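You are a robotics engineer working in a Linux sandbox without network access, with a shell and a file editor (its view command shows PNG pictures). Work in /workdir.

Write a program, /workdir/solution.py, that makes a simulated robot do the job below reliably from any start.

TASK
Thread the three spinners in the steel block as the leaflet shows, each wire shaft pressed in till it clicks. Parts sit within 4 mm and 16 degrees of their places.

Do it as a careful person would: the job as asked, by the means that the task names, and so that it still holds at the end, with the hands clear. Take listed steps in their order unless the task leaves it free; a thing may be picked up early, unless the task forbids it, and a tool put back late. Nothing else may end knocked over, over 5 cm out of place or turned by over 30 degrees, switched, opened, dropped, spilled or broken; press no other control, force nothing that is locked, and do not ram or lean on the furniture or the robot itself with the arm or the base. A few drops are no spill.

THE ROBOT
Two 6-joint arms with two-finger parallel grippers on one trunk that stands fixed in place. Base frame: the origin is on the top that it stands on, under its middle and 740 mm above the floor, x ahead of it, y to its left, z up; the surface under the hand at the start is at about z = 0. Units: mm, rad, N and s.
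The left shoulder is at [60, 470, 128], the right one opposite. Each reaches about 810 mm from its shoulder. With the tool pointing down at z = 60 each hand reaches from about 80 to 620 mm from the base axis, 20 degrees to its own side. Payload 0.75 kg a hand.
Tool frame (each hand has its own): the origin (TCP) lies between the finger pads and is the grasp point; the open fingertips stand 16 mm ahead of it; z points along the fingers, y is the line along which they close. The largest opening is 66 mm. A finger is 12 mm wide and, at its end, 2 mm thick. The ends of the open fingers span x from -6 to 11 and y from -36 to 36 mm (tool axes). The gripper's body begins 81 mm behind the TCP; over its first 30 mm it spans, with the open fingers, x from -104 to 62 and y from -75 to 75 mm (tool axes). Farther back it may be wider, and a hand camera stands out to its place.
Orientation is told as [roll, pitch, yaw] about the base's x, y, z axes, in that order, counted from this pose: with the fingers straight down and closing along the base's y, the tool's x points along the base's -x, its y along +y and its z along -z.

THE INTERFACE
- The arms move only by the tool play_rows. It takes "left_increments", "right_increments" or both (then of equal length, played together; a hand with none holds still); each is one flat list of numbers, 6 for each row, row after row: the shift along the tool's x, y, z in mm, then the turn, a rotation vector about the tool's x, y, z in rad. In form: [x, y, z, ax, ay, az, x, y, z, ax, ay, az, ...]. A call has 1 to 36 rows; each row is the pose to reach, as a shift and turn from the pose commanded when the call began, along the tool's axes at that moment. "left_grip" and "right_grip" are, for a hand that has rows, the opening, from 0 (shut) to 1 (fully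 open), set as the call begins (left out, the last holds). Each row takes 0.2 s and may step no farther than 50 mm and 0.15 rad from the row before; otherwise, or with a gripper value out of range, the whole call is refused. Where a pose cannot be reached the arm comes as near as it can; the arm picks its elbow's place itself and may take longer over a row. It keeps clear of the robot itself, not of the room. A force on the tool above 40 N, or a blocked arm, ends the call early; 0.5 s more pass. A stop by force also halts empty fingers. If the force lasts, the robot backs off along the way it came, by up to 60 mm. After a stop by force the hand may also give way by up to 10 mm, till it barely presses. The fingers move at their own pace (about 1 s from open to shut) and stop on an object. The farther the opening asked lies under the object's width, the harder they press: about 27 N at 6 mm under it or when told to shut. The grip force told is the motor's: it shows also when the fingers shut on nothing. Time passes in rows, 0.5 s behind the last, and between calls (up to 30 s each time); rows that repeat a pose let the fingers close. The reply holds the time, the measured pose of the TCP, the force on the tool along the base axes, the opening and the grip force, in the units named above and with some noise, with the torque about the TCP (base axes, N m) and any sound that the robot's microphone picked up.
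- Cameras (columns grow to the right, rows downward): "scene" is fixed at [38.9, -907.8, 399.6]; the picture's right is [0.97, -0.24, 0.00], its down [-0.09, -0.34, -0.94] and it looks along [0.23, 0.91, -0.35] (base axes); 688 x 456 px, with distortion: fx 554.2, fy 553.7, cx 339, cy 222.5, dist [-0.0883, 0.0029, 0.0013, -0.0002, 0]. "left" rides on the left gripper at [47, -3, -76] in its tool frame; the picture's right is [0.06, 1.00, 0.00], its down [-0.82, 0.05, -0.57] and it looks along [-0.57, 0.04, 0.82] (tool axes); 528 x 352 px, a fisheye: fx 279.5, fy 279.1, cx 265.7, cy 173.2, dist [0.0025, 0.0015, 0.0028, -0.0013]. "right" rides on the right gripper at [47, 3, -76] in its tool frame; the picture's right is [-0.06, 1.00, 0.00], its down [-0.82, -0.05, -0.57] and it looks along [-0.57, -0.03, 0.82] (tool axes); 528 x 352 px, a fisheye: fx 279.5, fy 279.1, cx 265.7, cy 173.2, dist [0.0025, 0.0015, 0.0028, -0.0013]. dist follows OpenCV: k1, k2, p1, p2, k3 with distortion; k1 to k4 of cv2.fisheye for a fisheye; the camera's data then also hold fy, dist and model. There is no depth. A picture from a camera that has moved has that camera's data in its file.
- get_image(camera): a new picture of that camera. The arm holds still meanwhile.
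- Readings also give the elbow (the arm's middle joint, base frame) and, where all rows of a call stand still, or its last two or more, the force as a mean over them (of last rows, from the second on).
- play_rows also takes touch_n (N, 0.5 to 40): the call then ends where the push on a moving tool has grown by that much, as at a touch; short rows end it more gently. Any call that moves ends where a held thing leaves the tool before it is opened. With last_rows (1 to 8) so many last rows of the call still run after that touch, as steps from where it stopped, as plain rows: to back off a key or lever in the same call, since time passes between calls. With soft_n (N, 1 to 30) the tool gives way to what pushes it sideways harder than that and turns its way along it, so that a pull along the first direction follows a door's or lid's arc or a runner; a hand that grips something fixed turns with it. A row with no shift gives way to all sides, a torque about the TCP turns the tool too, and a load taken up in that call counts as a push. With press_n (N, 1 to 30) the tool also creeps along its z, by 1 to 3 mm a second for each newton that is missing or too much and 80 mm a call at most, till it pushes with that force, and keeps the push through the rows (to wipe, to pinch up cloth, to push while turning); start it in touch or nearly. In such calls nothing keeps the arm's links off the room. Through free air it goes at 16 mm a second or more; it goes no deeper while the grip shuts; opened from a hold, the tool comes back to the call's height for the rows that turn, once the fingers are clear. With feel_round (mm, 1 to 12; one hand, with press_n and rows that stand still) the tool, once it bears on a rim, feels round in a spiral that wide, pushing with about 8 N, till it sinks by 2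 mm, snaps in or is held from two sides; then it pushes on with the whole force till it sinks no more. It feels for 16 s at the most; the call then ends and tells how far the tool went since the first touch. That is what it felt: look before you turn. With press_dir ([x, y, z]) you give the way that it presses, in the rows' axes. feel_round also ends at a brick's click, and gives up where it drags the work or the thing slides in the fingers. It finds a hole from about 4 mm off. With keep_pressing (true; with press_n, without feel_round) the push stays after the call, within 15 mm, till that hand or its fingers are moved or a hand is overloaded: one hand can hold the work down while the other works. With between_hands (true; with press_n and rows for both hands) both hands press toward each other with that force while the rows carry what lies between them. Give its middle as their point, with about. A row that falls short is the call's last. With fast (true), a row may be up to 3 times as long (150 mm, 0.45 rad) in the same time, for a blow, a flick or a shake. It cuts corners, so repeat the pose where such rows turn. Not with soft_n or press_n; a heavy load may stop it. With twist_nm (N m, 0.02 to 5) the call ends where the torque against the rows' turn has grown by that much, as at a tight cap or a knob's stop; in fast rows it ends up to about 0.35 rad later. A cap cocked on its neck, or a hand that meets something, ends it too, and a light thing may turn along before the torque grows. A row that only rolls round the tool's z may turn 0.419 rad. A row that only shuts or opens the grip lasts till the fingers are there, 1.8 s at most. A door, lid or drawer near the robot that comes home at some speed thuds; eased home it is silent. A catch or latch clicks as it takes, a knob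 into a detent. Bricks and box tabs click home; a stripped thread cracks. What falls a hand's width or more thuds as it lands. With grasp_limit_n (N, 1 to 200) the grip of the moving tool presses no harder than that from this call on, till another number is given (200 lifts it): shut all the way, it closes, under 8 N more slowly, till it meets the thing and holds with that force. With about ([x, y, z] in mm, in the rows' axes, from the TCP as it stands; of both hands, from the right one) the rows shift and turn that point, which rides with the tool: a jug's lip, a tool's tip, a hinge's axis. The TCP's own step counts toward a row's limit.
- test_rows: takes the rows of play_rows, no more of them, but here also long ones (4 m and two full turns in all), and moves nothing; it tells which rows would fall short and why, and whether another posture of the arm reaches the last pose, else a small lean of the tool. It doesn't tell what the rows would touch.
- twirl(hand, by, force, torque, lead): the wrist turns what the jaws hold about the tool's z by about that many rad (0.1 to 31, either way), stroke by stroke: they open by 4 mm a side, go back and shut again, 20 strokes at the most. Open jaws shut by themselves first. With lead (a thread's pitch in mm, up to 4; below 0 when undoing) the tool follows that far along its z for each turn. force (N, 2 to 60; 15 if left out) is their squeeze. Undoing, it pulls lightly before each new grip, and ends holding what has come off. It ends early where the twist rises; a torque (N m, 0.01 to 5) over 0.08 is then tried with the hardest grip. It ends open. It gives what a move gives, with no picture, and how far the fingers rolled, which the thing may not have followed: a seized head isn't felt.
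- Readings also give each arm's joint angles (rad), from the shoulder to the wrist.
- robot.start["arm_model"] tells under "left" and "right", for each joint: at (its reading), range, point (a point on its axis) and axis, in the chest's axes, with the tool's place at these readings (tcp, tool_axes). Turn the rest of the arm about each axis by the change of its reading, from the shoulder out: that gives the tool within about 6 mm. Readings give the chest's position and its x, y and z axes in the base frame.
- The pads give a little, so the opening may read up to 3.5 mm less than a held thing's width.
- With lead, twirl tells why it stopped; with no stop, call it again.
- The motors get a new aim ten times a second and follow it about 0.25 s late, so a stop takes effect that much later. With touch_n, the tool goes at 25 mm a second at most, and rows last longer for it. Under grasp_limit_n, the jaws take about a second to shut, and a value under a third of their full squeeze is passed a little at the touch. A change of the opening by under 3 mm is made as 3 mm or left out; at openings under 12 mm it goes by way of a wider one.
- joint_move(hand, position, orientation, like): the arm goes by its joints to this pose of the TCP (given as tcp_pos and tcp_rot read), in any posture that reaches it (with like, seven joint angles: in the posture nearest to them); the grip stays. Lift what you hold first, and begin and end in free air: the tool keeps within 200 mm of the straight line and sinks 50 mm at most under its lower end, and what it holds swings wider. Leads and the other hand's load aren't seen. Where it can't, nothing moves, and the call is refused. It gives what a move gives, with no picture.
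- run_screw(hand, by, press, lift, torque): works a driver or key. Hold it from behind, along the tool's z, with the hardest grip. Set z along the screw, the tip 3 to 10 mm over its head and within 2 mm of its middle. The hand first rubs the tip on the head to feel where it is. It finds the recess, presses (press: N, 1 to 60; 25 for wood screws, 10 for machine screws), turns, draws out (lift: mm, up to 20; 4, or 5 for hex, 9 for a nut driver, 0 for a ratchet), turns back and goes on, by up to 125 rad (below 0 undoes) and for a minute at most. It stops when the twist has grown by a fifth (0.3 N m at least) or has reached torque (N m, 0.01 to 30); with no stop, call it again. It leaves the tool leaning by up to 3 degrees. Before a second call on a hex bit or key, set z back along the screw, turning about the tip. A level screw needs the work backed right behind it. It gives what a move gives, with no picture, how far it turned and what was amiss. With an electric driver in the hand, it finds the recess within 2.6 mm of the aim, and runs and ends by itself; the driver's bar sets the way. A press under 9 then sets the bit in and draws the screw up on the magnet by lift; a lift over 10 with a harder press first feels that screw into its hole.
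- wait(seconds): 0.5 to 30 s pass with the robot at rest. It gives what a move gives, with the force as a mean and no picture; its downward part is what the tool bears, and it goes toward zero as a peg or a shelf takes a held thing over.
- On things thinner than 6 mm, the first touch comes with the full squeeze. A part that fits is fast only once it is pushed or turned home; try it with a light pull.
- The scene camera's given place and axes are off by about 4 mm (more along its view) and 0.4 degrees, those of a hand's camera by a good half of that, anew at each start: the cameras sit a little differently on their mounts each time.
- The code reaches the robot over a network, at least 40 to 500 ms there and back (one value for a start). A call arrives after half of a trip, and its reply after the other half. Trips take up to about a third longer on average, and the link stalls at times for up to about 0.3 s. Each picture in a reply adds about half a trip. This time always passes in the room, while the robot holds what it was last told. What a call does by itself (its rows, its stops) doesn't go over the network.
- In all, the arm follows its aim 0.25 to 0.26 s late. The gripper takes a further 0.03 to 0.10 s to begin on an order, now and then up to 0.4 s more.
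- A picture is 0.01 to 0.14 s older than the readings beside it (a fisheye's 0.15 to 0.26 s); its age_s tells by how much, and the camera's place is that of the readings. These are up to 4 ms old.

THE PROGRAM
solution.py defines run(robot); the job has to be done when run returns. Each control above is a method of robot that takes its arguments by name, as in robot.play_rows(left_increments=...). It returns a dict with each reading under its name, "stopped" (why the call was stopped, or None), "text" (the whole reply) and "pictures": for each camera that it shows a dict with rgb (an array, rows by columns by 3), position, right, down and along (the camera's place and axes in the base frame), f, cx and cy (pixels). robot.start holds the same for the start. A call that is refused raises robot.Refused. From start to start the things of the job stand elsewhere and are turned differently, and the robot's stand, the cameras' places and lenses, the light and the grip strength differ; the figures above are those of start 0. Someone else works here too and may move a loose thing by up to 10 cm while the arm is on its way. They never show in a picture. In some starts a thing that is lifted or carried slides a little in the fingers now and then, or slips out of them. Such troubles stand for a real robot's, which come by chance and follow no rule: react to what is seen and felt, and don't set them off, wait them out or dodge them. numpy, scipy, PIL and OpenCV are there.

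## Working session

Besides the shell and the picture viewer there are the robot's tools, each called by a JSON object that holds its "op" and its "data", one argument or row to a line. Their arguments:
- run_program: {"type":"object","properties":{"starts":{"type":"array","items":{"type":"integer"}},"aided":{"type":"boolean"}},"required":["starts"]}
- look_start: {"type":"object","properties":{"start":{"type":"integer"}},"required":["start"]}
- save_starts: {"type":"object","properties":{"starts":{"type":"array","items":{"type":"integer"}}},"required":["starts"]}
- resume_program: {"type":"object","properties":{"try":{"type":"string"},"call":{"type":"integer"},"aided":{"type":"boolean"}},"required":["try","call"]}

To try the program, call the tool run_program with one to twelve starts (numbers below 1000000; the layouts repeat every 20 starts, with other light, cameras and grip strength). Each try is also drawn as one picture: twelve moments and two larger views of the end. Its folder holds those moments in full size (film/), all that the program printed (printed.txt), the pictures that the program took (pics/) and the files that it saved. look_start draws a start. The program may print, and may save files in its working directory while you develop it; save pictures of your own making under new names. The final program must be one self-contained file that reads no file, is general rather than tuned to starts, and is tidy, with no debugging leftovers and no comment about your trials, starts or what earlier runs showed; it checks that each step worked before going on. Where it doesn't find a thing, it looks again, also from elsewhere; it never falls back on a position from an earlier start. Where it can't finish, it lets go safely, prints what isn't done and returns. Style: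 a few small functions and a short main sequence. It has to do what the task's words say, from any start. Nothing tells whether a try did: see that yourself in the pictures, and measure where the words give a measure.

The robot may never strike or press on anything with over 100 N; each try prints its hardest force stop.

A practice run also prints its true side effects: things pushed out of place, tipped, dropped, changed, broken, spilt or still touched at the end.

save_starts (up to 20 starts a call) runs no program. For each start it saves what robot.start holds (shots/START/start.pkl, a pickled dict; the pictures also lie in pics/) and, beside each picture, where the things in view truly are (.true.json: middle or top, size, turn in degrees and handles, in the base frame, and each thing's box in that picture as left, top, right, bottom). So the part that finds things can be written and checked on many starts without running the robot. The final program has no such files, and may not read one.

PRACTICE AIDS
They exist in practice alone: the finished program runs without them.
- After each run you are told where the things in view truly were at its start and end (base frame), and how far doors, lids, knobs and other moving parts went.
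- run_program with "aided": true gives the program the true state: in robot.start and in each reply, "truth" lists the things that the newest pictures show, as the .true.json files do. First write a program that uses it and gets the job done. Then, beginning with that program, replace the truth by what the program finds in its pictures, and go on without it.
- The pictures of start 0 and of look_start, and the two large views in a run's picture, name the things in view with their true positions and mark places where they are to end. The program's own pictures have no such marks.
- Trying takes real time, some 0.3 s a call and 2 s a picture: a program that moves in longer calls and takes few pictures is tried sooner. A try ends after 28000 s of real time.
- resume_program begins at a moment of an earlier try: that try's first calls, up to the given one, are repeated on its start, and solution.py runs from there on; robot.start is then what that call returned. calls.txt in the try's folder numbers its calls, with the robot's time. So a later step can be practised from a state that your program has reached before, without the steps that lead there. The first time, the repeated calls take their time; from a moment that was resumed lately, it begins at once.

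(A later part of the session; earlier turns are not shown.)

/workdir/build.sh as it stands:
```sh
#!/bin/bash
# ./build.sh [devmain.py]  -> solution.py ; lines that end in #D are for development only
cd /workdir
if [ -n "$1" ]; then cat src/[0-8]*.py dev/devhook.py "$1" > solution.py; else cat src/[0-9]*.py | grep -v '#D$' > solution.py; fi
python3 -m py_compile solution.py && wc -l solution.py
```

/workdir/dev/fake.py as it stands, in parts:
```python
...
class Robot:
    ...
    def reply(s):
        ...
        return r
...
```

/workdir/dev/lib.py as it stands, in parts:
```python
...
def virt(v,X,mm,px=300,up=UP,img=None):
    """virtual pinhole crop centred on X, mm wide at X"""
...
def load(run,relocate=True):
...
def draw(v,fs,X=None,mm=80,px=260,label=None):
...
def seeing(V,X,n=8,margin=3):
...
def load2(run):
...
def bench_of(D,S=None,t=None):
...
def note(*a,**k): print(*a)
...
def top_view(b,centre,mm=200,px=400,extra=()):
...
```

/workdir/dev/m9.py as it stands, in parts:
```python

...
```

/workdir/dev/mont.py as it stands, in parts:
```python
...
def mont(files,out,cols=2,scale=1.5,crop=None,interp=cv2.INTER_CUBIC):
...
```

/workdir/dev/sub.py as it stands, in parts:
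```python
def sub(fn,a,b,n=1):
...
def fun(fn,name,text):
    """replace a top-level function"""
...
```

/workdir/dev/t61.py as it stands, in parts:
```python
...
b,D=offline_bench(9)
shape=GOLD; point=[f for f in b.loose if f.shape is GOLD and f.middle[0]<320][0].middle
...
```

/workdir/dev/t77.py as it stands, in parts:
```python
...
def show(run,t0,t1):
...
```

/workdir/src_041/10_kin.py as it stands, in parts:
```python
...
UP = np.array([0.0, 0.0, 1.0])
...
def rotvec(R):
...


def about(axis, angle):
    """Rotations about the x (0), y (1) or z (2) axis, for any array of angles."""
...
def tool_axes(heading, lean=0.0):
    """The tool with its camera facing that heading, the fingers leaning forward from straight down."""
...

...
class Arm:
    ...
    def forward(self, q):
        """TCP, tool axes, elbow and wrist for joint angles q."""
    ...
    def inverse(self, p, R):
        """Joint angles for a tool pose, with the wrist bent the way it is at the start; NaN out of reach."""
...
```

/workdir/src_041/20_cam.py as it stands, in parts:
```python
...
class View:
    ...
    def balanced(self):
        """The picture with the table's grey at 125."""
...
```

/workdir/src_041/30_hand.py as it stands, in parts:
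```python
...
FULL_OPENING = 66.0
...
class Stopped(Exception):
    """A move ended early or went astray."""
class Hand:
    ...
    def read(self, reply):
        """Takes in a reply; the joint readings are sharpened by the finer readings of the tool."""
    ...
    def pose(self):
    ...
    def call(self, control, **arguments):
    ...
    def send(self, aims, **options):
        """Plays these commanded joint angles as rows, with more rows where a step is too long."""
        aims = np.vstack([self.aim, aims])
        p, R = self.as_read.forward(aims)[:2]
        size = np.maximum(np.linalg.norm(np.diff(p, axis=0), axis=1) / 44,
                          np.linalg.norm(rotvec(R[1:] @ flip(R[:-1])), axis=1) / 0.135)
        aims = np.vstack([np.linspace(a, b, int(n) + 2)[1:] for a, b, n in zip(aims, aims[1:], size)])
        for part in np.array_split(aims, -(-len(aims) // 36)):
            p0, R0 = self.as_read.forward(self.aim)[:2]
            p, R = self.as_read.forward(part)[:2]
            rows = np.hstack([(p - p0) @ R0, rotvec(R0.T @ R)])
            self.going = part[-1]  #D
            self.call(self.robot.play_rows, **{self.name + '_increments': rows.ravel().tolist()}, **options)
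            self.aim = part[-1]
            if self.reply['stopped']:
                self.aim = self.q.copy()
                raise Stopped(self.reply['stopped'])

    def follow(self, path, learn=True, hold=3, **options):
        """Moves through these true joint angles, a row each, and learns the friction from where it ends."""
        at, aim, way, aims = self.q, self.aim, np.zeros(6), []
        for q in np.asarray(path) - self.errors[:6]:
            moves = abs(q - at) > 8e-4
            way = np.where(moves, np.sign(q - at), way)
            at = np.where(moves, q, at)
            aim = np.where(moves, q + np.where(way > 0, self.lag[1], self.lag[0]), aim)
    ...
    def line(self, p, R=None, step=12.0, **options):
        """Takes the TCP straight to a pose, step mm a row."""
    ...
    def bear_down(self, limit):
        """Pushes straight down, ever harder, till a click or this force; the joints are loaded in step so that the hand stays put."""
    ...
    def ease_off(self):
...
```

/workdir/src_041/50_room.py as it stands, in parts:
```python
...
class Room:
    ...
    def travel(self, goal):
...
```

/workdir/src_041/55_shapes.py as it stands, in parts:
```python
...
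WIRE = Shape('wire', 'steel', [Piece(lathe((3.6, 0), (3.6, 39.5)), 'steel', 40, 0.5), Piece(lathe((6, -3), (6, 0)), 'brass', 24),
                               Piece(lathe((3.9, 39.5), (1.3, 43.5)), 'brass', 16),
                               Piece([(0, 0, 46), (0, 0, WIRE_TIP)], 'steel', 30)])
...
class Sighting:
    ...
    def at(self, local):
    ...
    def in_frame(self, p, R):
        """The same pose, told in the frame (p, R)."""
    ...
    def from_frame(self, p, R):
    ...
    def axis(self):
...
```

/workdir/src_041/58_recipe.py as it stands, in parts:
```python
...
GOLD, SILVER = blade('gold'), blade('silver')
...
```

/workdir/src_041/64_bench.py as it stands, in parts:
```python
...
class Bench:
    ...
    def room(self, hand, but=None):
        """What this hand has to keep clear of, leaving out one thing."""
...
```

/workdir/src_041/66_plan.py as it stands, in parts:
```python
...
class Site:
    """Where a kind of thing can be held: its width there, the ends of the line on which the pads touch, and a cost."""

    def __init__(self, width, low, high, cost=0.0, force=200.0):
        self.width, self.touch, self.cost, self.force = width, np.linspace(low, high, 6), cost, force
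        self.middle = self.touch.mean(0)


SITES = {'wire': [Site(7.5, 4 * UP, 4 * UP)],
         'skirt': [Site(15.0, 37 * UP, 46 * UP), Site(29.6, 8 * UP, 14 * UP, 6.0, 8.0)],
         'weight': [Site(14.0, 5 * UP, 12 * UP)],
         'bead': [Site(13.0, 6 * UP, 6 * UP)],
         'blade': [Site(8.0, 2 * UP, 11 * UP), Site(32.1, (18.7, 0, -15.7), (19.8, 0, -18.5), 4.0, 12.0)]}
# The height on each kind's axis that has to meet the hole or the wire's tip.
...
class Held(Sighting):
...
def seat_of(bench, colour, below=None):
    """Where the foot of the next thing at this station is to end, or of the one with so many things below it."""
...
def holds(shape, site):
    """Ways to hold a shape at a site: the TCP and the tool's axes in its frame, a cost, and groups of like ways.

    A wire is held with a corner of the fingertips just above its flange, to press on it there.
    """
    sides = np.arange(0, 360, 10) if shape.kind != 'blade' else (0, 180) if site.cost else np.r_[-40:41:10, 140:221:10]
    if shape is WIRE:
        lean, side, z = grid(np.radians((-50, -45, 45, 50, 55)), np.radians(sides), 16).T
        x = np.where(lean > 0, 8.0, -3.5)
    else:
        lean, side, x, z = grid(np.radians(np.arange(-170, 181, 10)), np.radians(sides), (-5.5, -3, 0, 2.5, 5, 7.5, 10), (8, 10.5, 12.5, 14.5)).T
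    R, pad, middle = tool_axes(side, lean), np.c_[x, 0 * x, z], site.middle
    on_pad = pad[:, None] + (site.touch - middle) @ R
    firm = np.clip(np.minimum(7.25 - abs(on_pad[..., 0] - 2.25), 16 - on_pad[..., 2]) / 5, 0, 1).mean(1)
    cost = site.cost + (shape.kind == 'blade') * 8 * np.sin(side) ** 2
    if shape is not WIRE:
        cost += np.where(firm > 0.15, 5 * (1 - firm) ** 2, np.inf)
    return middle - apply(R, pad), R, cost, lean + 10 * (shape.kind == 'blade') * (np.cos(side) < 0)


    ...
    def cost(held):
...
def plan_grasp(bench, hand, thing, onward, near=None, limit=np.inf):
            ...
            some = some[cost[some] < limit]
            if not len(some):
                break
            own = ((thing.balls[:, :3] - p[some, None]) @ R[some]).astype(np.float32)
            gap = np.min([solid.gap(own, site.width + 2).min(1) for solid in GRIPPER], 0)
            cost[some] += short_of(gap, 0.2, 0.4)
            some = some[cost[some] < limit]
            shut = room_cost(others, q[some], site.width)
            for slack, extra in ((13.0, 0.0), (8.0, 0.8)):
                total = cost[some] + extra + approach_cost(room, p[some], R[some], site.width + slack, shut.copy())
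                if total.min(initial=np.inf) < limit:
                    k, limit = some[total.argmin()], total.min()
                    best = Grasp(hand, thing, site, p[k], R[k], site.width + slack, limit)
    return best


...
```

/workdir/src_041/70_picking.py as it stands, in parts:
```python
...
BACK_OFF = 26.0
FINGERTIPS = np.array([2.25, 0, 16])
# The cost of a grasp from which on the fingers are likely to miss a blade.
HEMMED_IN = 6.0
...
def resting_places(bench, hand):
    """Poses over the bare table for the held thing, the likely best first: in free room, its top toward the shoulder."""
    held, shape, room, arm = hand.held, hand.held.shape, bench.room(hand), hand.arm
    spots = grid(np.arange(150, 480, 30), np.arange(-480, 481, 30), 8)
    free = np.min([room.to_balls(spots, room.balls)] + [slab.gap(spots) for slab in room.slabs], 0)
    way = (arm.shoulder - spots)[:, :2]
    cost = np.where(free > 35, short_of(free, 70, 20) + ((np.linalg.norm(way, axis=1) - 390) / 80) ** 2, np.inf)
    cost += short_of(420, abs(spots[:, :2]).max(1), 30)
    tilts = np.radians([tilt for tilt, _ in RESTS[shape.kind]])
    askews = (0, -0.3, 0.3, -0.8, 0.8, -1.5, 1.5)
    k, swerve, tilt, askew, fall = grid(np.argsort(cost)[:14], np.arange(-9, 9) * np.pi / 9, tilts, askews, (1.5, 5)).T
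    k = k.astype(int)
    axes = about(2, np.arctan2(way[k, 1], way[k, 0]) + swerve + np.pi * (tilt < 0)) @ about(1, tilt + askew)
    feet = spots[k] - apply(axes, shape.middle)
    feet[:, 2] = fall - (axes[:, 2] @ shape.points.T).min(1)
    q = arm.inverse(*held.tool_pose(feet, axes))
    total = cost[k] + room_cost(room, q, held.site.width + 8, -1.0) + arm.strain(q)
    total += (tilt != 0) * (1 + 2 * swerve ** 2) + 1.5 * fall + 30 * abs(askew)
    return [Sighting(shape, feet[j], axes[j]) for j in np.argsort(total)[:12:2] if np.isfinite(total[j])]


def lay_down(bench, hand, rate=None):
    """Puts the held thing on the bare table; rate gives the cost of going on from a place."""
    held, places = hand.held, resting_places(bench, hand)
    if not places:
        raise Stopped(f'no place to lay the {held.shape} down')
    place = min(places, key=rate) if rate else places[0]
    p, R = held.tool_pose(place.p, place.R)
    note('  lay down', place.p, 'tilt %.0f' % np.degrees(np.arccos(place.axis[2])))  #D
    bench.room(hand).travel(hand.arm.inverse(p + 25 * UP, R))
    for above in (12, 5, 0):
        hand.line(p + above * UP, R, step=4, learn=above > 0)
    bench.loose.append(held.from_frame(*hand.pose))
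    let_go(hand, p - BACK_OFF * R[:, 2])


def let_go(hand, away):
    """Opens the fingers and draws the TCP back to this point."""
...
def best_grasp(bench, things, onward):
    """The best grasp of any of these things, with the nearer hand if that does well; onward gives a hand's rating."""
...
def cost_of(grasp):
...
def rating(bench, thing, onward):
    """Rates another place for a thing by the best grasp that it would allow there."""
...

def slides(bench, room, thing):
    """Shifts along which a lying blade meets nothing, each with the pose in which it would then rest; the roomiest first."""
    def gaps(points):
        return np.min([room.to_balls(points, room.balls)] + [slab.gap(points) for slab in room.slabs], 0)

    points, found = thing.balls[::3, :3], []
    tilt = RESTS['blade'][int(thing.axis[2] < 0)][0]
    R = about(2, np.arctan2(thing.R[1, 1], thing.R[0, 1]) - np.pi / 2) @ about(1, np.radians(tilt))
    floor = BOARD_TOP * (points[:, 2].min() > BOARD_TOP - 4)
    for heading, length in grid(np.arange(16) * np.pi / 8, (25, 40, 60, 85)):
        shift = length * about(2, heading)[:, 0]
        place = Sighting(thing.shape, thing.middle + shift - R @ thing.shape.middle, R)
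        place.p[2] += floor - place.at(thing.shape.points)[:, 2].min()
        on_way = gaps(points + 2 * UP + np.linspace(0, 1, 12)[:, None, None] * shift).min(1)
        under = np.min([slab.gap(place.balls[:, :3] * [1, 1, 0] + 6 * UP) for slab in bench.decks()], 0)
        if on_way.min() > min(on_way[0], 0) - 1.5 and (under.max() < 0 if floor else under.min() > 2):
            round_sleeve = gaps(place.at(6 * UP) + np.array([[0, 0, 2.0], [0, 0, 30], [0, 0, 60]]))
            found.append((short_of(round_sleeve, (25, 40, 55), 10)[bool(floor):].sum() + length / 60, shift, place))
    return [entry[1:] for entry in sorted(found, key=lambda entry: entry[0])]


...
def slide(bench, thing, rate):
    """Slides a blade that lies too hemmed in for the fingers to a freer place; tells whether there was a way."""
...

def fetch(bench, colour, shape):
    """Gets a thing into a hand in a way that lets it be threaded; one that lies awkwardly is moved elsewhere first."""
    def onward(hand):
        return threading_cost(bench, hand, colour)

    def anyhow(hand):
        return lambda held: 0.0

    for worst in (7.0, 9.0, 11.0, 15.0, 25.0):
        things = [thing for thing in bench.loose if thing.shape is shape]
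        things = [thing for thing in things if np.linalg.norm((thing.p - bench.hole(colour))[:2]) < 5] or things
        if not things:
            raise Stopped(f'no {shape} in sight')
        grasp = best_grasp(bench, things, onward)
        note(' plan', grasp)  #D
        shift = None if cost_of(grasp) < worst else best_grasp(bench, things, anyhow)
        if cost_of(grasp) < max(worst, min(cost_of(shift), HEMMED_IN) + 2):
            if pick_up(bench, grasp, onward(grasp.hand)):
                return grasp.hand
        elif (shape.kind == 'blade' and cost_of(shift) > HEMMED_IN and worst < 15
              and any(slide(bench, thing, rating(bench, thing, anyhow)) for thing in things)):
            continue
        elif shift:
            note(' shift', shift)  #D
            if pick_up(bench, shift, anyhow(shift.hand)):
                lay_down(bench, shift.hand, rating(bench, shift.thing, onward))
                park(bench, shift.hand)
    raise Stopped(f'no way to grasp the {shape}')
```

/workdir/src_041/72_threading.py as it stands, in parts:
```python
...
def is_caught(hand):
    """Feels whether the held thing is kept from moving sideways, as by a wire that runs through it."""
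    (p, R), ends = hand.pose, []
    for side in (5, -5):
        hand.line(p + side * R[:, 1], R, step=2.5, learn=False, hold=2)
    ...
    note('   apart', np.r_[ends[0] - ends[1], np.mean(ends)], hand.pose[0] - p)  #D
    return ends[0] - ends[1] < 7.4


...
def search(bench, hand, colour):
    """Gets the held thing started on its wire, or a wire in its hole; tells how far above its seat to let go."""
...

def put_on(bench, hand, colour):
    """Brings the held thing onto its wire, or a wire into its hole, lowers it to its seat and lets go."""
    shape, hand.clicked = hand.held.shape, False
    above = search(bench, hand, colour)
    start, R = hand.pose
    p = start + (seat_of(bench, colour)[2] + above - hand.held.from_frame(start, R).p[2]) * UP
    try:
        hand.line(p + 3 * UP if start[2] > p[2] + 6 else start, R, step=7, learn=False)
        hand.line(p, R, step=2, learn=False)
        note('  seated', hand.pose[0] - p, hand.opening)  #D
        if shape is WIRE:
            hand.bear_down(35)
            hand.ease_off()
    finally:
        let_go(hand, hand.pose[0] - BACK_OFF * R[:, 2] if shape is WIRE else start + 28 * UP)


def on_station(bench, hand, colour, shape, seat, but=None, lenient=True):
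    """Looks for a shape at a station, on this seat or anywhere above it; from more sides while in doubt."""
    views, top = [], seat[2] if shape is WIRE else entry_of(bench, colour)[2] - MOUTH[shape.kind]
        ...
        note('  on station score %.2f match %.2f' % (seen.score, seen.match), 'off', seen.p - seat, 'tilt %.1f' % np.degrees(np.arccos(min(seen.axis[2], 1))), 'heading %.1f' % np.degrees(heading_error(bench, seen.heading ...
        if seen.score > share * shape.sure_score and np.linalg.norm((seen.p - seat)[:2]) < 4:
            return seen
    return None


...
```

```bash
cd /workdir/dev && export OPENBLAS_NUM_THREADS=1 && cat > t79.py <<'E'
from lib import *
ims=[]
for run,t in (('041_start152',2401),('041_start150',2197),('041_start146',2334),('041_start147',1761)):
    D=load2(run); S=min(D['points'],key=lambda S:abs(S['t']-t)); b=bench_of(D,S)
    th=[x for x in b.loose if x.shape.kind=='blade' and (x.shape is SILVER)==(run[-2:] in('52','46'))][0]
    print(run,th.p,th.middle,np.degrees(np.arccos(th.axis[2])))
    ims.append(top_view(b,th.middle,200,330))
    V=[D['view'](n) for n in range(14,28)]+[D['view'](n) for n in range(0,14)]
    for v in seeing(V,th.middle,3): ims.append(draw(v,th,None,130,330))
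mont(ims,'/workdir/pics/show.png',4,1)
E
python3 t79.py
```

```text
041_start152 [ 402.68 -187.18    5.7 ] [ 409.66 -207.35   10.12] 56.65134971599848
041_start150 [ 408.24 -329.26    2.97] [ 426.   -322.16   13.42] 64.88962475692568
041_start146 [ 274.02 -248.12   14.57] [ 289.39 -262.88   19.09] 48.20553101093045
041_start147 [ 385.29 -193.76   14.51] [ 395.84 -174.99   17.84] 45.048831865429
```

View /workdir/pics/show.png

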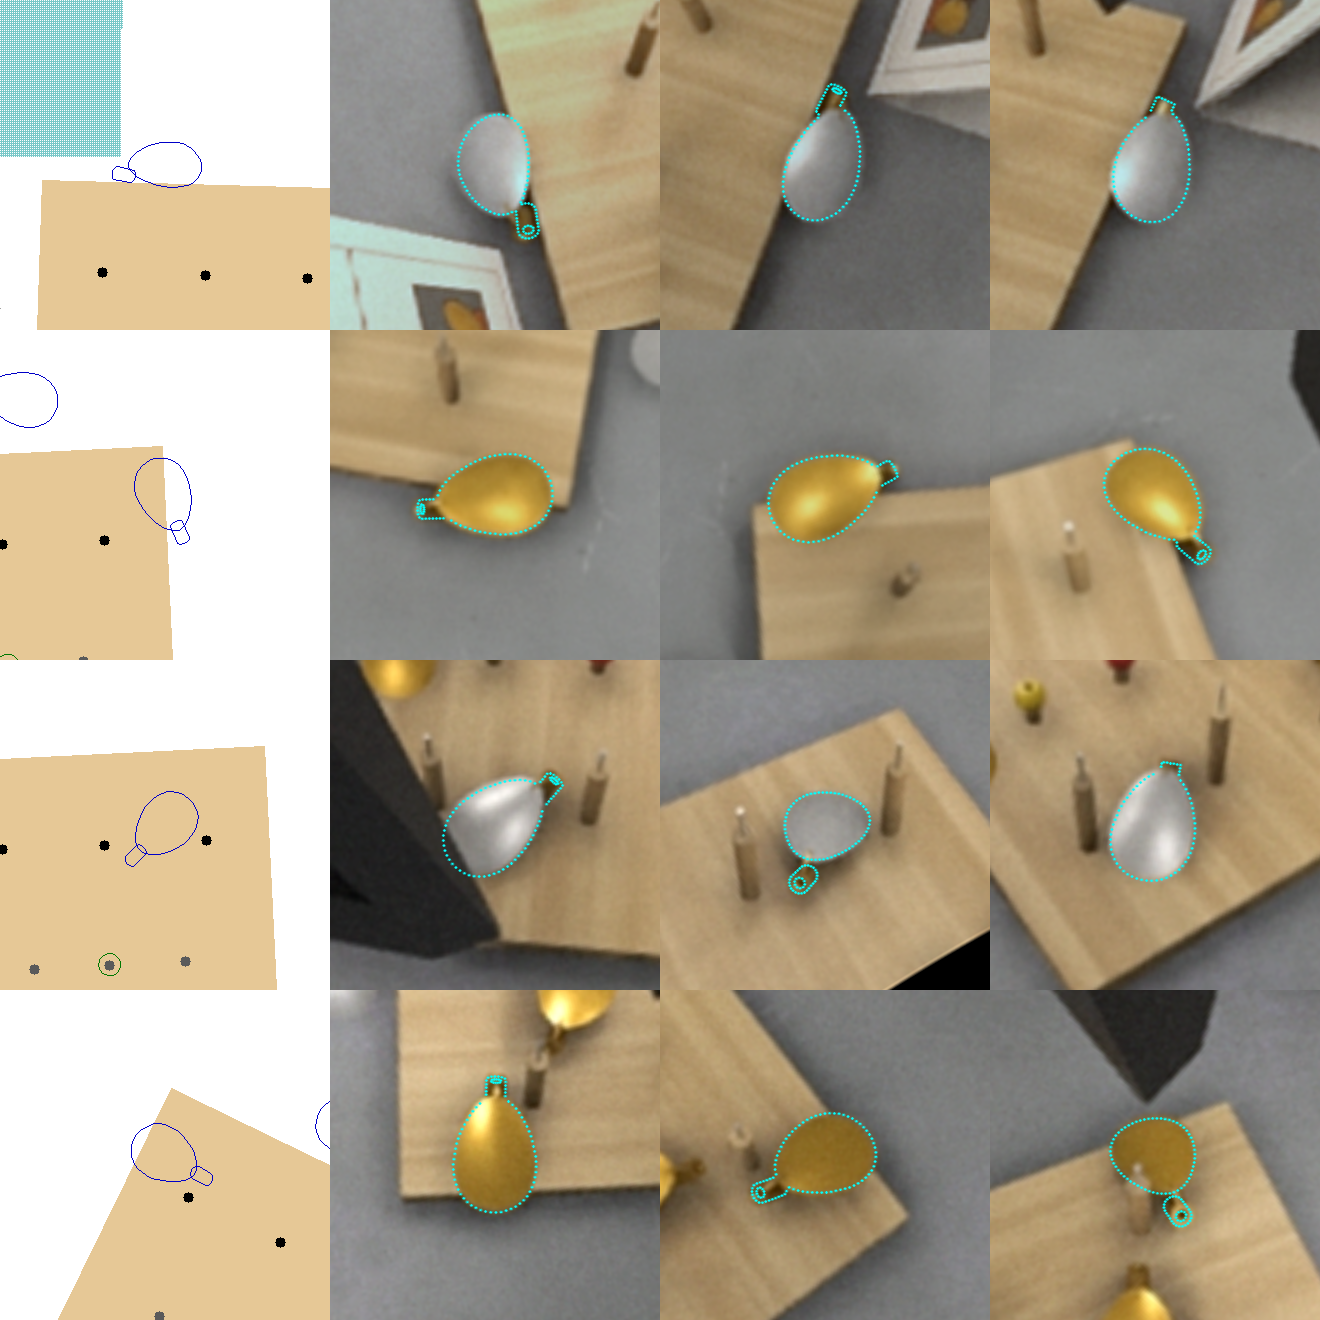

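```bash
cd /workdir/dev && cat t70.py
python3 - <<'E'
from sub import *
sub('66_plan.py','''    """Where a kind of thing can be held: its width there, the ends of the line on which the pads touch, and a cost."""

    def __init__(self, width, low, high, cost=0.0, force=200.0):
        self.width, self.touch, self.cost, self.force = width, np.linspace(low, high, 6), cost, force
        self.middle = self.touch.mean(0)
''','''    """Where a kind of thing can be held: its width there (along y of the axes), the line on which the pads touch, a cost."""

    def __init__(self, width, low, high, cost=0.0, force=200.0, axes=np.eye(3)):
        self.width, self.touch, self.cost, self.force = width, np.linspace(low, high, 6), cost, force
        self.middle, self.axes = self.touch.mean(0), axes
''')
sub('66_plan.py','''Site(32.1, (18.7, 0, -15.7), (19.8, 0, -18.5), 4.0, 12.0)]}''','''Site(32.1, (18.7, 0, -15.7), (19.8, 0, -18.5), 4.0, 12.0),
                   Site(54.9, (11.2, -1, -11.1), (11.2, 1, -11.1), 4.0, 12.0, about(1, 0.988) @ about(2, np.pi / 2))]}''')
sub('66_plan.py','R, pad, middle = tool_axes(side, lean), np.c_','R, pad, middle = site.axes @ tool_axes(side, lean), np.c_')
sub('66_plan.py','for slack, extra in ((13.0, 0.0), (8.0, 0.8)):','for slack, extra in ((min(13.0, FULL_OPENING - site.width), 0.0), (8.0, 0.8)):')
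E
cat > t80.py <<'E'
from lib import *
print(SITES['blade'][2].axes)
def txt(g):
    if g is None: return 'None'
    held=g.thing.in_frame(g.p,g.R); return '%s c%.1f w%.0f op%.0f slant %.0f pad %s'%(g.hand.name[0],g.cost,g.site.width,g.opening,np.degrees(np.arccos(-g.R[2,2])),held.at(g.site.middle)[::2].round(1))
ALL=list(SITES['blade'])
for run,t in (('041_start152',2401),('041_start150',2197),('041_start146',2334),('041_start147',1761)):
    D=load2(run); S=min(D['points'],key=lambda S:abs(S['t']-t)); b=bench_of(D,S)
    th=[x for x in b.loose if x.shape.kind=='blade' and (x.shape is SILVER)==(run[-2:] in('52','46'))][0]
    for s in ALL:
        SITES['blade']=[s]; print(run,txt(best_grasp(b,[th],lambda h:lambda held:0.)))
E
OPENBLAS_NUM_THREADS=1 python3 t80.py
```

```text
import os; os.environ['OPENBLAS_NUM_THREADS']='1'
from lib import *
ims=[]
for s in map(int,sys.argv[1:]):
    b,D=any_bench(s); fake_stacks(b,4)
    for x in [x for x in b.loose if x.shape.kind=='blade']:
        cs=[]
        for c in (['purple'] if x.shape is SILVER else ['green','orange']):
            g=best_grasp(b,[x],lambda h:threading_cost(b,h,c)); cs.append(g.cost if g else 99)
        g=best_grasp(b,[x],lambda h:(lambda held:0.))
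        t='%d %s %s | %s'%(s,x.shape.colour,np.round(cs,1),'%.1f w%d'%(g.cost,g.site.width) if g else None)
        print(t,x.p.round(),'tilt %.0f'%np.degrees(np.arccos(x.axis[2])),flush=True)
        if max(cs)>5.5:
            im=top_view(b,x.middle,160,300); cv2.putText(im,t,(2,12),0,.4,(0,0,0),1); cv2.imwrite('/tmp/aw_%02d_%d.png'%(s,b.loose.index(x)),im)
[[ 0.   -0.55  0.83]
 [ 1.    0.    0.  ]
 [-0.    0.83  0.55]]
041_start152 None
041_start152 None
041_start152 r c8.9 w55 op66 slant 10 pad [-3.  12.5]
041_start150 r c14.9 w8 op16 slant 17 pad [ 10.   14.5]
041_start150 r c11.7 w32 op45 slant 35 pad [-3.  14.5]
041_start150 r c10.9 w55 op66 slant 8 pad [  5.   14.5]
041_start146 r c13.2 w8 op16 slant 22 pad [  7.5  14.5]
041_start146 None
041_start146 None
041_start147 r c12.0 w8 op16 slant 29 pad [-5.5 14.5]
041_start147 r c6.7 w32 op45 slant 5 pad [  0.   14.5]
041_start147 r c4.9 w55 op66 slant 40 pad [  5.   12.5]
```

```bash
cd /workdir/dev && export OPENBLAS_NUM_THREADS=1 && (python3 t70.py 0 1 2 3 4 5 6 7 8 9 > /tmp/t70a.txt 2>&1 &) ; cat > t81.py <<'E'
from lib import *
rows=[]
for f in glob.glob('/workdir/runs/041_*/D.pkl')+glob.glob('/workdir/runs/034_*/D.pkl'):
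    D=pickle.load(open(f,'rb'))
    rows+=[(np.degrees(l['q'][2]),np.linalg.norm(l['F'][:3]),np.degrees(l['q'][4]),l['side'],l['t'],int(f.split('start')[1][:3])) for l in D['log'] if l['t']>900]
rows=np.array(rows)
for a in range(15,100,5):
    m=(rows[:,0]>=a)&(rows[:,0]<a+5)
    if m.any(): print(a,m.sum(),np.percentile(rows[m,1],[50,90,99,100]).round(0),sorted(set(rows[m&(rows[:,1]>32),5].astype(int).tolist())))
for a in range(10,60,5):
    m=(rows[:,2]>=a)&(rows[:,2]<a+5)&(rows[:,0]>60)
    if m.any(): print('wrist',a,m.sum(),np.percentile(rows[m,1],[50,90,99,100]).round(0))
E
python3 t81.py; python3 t70.py 10 11 12 13 14 15 16 17 18 19 > /tmp/t70b.txt 2>&1; sleep 20; cat /tmp/t70a.txt /tmp/t70b.txt | awk '{print}' | cut -c1-90
```

```text
15 4 [ 23.  24.  24.  24.] []
20 6 [ 25.  28.  29.  29.] []
25 57 [ 29.  32.  33.  34.] [130, 132, 150, 152, 159]
30 30 [ 29.  33.  34.  34.] [122, 124, 135, 139, 145, 150, 159]
35 109 [ 29.  33.  38.  40.] [124, 130, 132, 138, 145, 147, 150, 152]
40 147 [ 26.  32.  35.  36.] [130, 132, 138, 144, 145, 150, 159]
45 197 [ 25.  30.  34.  39.] [130, 132, 144, 150, 159]
50 535 [ 22.  28.  31.  33.] [134]
55 811 [ 21.  28.  31.  37.] [130, 132, 139, 150]
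60 871 [ 20.  26.  31.  37.] [138, 140, 150, 159]
65 717 [ 14.  24.  28.  31.] []
70 838 [ 14.  22.  25.  29.] []
75 500 [ 11.  21.  25.  34.] [138]
80 407 [  9.  19.  22.  25.] []
85 385 [  9.  18.  20.  21.] []
90 335 [  8.  17.  21.  21.] []
95 439 [  8.  15.  19.  21.] []
wrist 15 11 [ 5.  6.  7.  7.]
wrist 20 99 [  8.  14.  19.  20.]
wrist 25 226 [  8.  13.  19.  21.]
wrist 30 465 [  8.  14.  22.  27.]
wrist 35 604 [  8.  14.  21.  27.]
wrist 40 431 [  8.  15.  23.  37.]
wrist 45 501 [  8.  14.  26.  31.]
wrist 50 465 [  7.  15.  23.  26.]
wrist 55 527 [  8.  19.  24.  28.]
0 gold [ 8.8  9. ] | 5.0 w8 [ 399. -249.   15.] tilt 50
0 gold [ 7.2  7.2] | 4.1 w8 [ 387. -434.    3.] tilt 47
0 silver [ 5.7] | 0.2 w8 [ 452. -299.   14.] tilt 118
1 gold [ 8.5  7.8] | 5.0 w8 [ 464. -351.    3.] tilt 63
1 gold [ 7.1  6.8] | 4.0 w8 [ 391. -193.    4.] tilt 66
1 silver [ 5.4] | 1.6 w8 [ 368. -403.    4.] tilt 64
2 gold [ 5.4  5.2] | 1.0 w8 [305. -98.   3.] tilt 49
2 gold [ 7.7  7.5] | 3.8 w8 [ 345. -287.    3.] tilt 65
2 silver [ 5.6] | 1.6 w8 [ 347. -240.    4.] tilt 63
3 gold [ 5.3  4.4] | 2.3 w8 [ 390. -281.   15.] tilt 50
3 gold [ 5.9  5.9] | 0.1 w8 [ 445. -150.   14.] tilt 116
3 silver [ 4.4] | 0.7 w8 [ 352. -210.   26.] tilt 117
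4 gold [ 7.  7.] | 3.7 w8 [ 388. -199.    4.] tilt 65
4 gold [ 6.6  7. ] | 2.1 w8 [ 276. -205.   15.] tilt 48
4 silver [ 5.6] | 1.8 w8 [ 349. -284.   14.] tilt 33
5 gold [ 6.8  7.1] | 3.0 w8 [ 296. -306.   13.] tilt 36
5 gold [ 5.3  5.4] | 1.3 w8 [ 235. -165.   14.] tilt 49
5 silver [ 5.7] | 1.6 w8 [ 360. -152.    4.] tilt 64
6 gold [ 4.9  5. ] | 1.9 w8 [ 247. -145.   15.] tilt 49
6 gold [ 7.1  6.9] | 1.3 w8 [ 192. -324.   14.] tilt 49
6 silver [ 15.7] | 12.2 w8 [ 274. -249.   15.] tilt 49
7 gold [ 15.1  15.1] | 4.9 w54 [ 386. -194.   15.] tilt 45
7 gold [ 7.9  7.3] | 4.1 w8 [ 348. -208.   15.] tilt 48
7 silver [ 5.3] | 1.4 w8 [ 402. -306.    4.] tilt 50
8 gold [ 5.9  5.8] | 2.1 w8 [ 231. -121.    4.] tilt 64
8 gold [ 6.9  6.9] | 0.1 w8 [ 412. -314.   13.] tilt 117
8 silver [ 5.4] | 1.2 w8 [ 163. -101.    2.] tilt 49
9 gold [ 5.8  5.6] | 1.7 w8 [ 444. -374.    4.] tilt 64
9 gold [ 7.8  7.9] | 1.6 w8 [ 288. -375.   30.] tilt 102
9 silver [ 12.2] | 6.2 w8 [ 342. -341.   15.] tilt 49
10 gold [  9.6  10.2] | 4.4 w8 [ 478. -180.    3.] tilt 65
10 gold [ 19.9  20.6] | 11.5 w54 [ 409. -330.    3.] tilt 65
10 silver [ 99] | 1.3 w8 [ 488. -216.   14.] tilt 117
11 gold [ 6.3  6.3] | 2.7 w8 [ 356. -201.   15.] tilt 48
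11 gold [ 4.9  4.7] | 1.3 w8 [ 248. -420.    1.] tilt 50
11 silver [ 4.4] | 0.9 w8 [ 366. -367.   15.] tilt 50
12 gold [ 5.1  5.1] | 1.0 w8 [ 337. -388.    3.] tilt 49
12 gold [ 7.9  8.4] | 2.7 w8 [ 248. -340.    3.] tilt 65
12 silver [ 99] | 9.3 w54 [ 404. -188.    6.] tilt 56
13 gold [ 13.   12.3] | 7.5 w54 [294. -92.  15.] tilt 59
13 gold [ 5.4  5.2] | 1.1 w8 [ 434. -158.    3.] tilt 49
13 silver [ 6.9] | 3.1 w8 [ 289. -225.   15.] tilt 48
14 gold [ 9.8  9.5] | 5.7 w8 [ 355. -315.   15.] tilt 48
14 gold [ 7.1  6.8] | 3.2 w8 [ 371. -169.    4.] tilt 64
14 silver [ 6.3] | 2.5 w8 [ 479. -205.    4.] tilt 48
15 gold [ 5.9  5.7] | 2.1 w8 [ 237. -150.    2.] tilt 65
15 gold [ 4.9  4.5] | 0.8 w8 [ 421. -210.   15.] tilt 48
15 silver [ 6.5] | 1.7 w8 [ 463. -174.    3.] tilt 49
16 gold [ 6.5  6.2] | 2.6 w8 [ 335. -347.   13.] tilt 33
16 gold [ 5.9  5.9] | 2.3 w8 [ 273. -410.    3.] tilt 66
16 silver [ 5.2] | 1.6 w8 [ 418. -274.   15.] tilt 34
17 gold [ 6.1  6.2] | 2.3 w8 [ 291. -176.   14.] tilt 50
17 gold [ 8.9  7.9] | 0.2 w8 [ 454. -287.   13.] tilt 117
17 silver [ 4.9] | 1.2 w8 [ 130. -177.    2.] tilt 49
18 gold [ 6.2  6. ] | 2.5 w8 [ 357. -204.   14.] tilt 36
18 gold [ 4.9  4.9] | 1.9 w8 [ 326. -366.   12.] tilt 35
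18 silver [ 6.4] | 0.3 w8 [ 448. -452.   13.] tilt 120
19 gold [ 9.6  8.9] | 4.0 w32 [ 338. -134.    3.] tilt 65
19 gold [ 5.7  4.7] | 1.7 w8 [ 227. -417.    3.] tilt 49
19 silver [ 99] | 12.8 w32 [ 454. -234.   35.] tilt 48
```

```bash
cd /workdir/dev && export OPENBLAS_NUM_THREADS=1 && python3 - <<'E'
from sub import *
import re
sub('72_threading.py','np.linalg.norm((seen.p - seat)[:2]) < 4:','np.linalg.norm((seen.p - seat)[:2]) < 7:')
sub('72_threading.py','    return ends[0] - ends[1] < 7.4\n','    return ends[0] - ends[1] < 7.4 and np.linalg.norm((hand.pose[0] - p)[:2]) < 2.8\n')
fun('72_threading.py','put_on','''
def put_on(bench, hand, colour):
    """Brings the held thing onto its wire, or a wire into its hole, lowers it to its seat and lets go."""
    shape, hand.clicked = hand.held.shape, False
    above = search(bench, hand, colour)
    start, R = hand.pose
    p = start + (seat_of(bench, colour)[2] + above - hand.held.from_frame(start, R).p[2]) * UP
    hand.line(p + 3 * UP if start[2] > p[2] + 6 else start, R, step=7, learn=False)
    hand.line(p, R, step=2, learn=False)
    note('  seated', hand.pose[0] - p, hand.opening)  #D
    if np.linalg.norm((hand.pose[0] - p)[:2]) > 3.5:
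        raise Stopped(f'the {shape} is pushed aside on its way down')
    try:
        if shape is WIRE:
            hand.bear_down(35)
            hand.ease_off()
    finally:
        let_go(hand, hand.pose[0] - BACK_OFF * R[:, 2] if shape is WIRE else start + 28 * UP)
''')
sub('70_picking.py','''    bench.room(hand).travel(hand.arm.inverse(p + 25 * UP, R))
    for above in (12, 5, 0):
        hand.line(p + above * UP, R, step=4, learn=above > 0)
    bench.loose.append(held.from_frame(*hand.pose))
    let_go(hand, p - BACK_OFF * R[:, 2])
''','''    bench.room(hand).travel(hand.arm.inverse(p + 32 * UP, R))
    for above in (22, 12, 5, 0):
        hand.line(p + above * UP, R, step=4, learn=above > 5)
        if hand.pose[0][2] > p[2] + above + 6:
            break
    bench.loose.append(held.from_frame(*hand.pose))
    let_go(hand, hand.pose[0] - BACK_OFF * R[:, 2])
''')
s=open('/workdir/src/70_picking.py').read()
open('/workdir/src_hold/slide.py','w').write(s[s.index('def slides('):s.index('def fetch(')])
s=s[:s.index('def slides(')]+s[s.index('def fetch('):]
s=s.replace("FINGERTIPS = np.array([2.25, 0, 16])\n","")
s=s.replace('''        elif (shape.kind == 'blade' and cost_of(shift) > HEMMED_IN and worst < 15
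              and any(slide(bench, thing, rating(bench, thing, anyhow)) for thing in things)):
            continue
''','')
open('/workdir/src/70_picking.py','w').write(s)
sub('70_picking.py','askews, (1.5, 5)).T','askews, (1.5, 5, 9)).T')
sub('30_hand.py','''        for part in np.array_split(aims, -(-len(aims) // 36)):
            p0, R0 = self.as_read.forward(self.aim)[:2]
            p, R = self.as_read.forward(part)[:2]
            rows = np.hstack([(p - p0) @ R0, rotvec(R0.T @ R)])
            self.going = part[-1]  #D
            self.call(self.robot.play_rows, **{self.name + '_increments': rows.ravel().tolist()}, **options)
            self.aim = part[-1]
            if self.reply['stopped']:
                self.aim = self.q.copy()
                raise Stopped(self.reply['stopped'])
''','''        for part in np.array_split(aims, -(-len(aims) // 36)):
            self.play(part, **options)

    def play(self, aims, tries=3, **options):
        """One call of rows. A stop on force close to the goal comes from the joints' friction, and the move goes on."""
        p0, R0 = self.as_read.forward(self.aim)[:2]
        p, R = self.as_read.forward(aims)[:2]
        rows = np.hstack([(p - p0) @ R0, rotvec(R0.T @ R)])
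        self.going = aims[-1]  #D
        self.call(self.robot.play_rows, **{self.name + '_increments': rows.ravel().tolist()}, **options)
        why = self.reply['stopped']
        self.aim = self.q.copy() if why else aims[-1]
        if why:
            rest = np.linalg.norm(self.as_read.forward(aims[-1] - self.lag.mean(0))[0] - self.read_p)
            if tries == 1 or rest > 22 or 'force' not in why:
                raise Stopped(why)
            self.play(self.aim + np.array([[0.3], [0.6], [0.85], [1], [1], [1]]) * (aims[-1] - self.aim), tries - 1, **options)
''')
E
cat > t82.py <<'E'
from lib import *
D=load2('041_start159')
idx=[n for n,s in enumerate(D['shots']) if 2130<s['t']<2265]
T=[t for t in D['truth'][idx[-3]] or []]
X=np.array([200.,89,33])
V=[D['view'](n) for n in idx]
ims=[virt(v,X,130,300,img=v.balanced())[0] for v in seeing(V,X,8)]
mont(ims,'/workdir/pics/show.png',4,1)
E
python3 t82.py
```

```text
(no output)
```

View /workdir/pics/show.png

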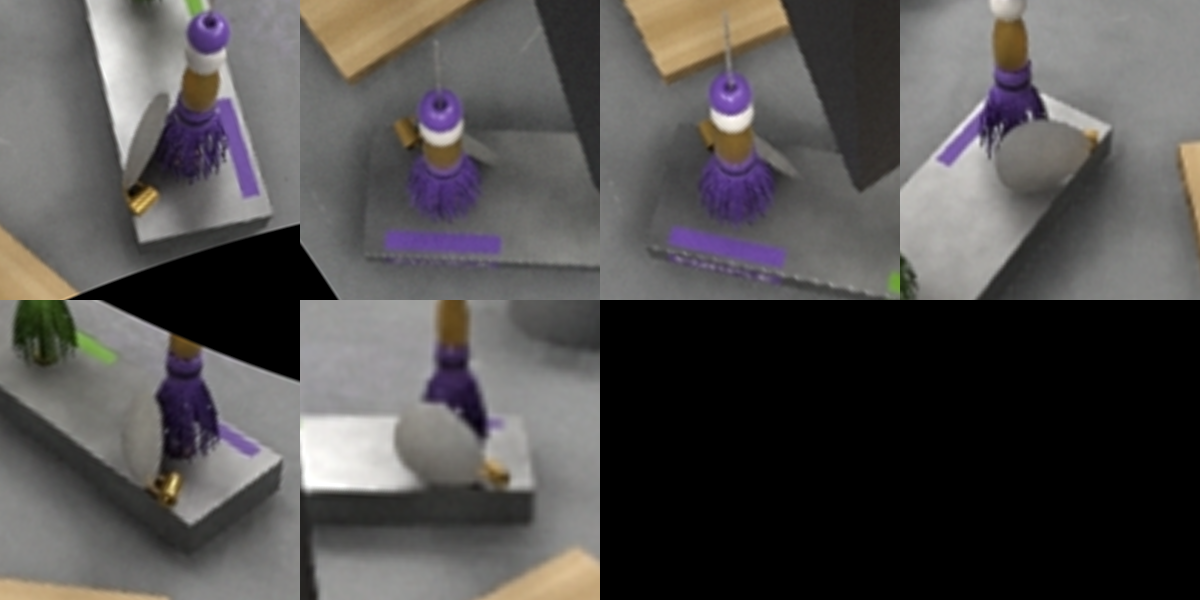

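```bash
cd /workdir && export OPENBLAS_NUM_THREADS=1 && ./build.sh dev/m9.py && cd dev && (timeout 500 python3 dry.py 6 > /tmp/d6.txt 2>&1 &) ; timeout 500 python3 dry.py 10 > /tmp/d10.txt 2>&1; sleep 15; tail -4 /tmp/d6.txt /tmp/d10.txt | cut -c1-200; grep -c '!!!' /tmp/d6.txt /tmp/d10.txt
```

```text
2239 solution.py
/tmp/d6.txt:0
/tmp/d10.txt:0
tail: option used in invalid context -- 4
```

```bash
cd /workdir && for f in /tmp/d6.txt /tmp/d10.txt; do tail -n 3 $f | cut -c1-200; done; rm -rf src_042; cp -r src src_042
```

```text
6 152s calls 689 pics 202 t 1635
10 145s calls 714 pics 207 t 1668
```

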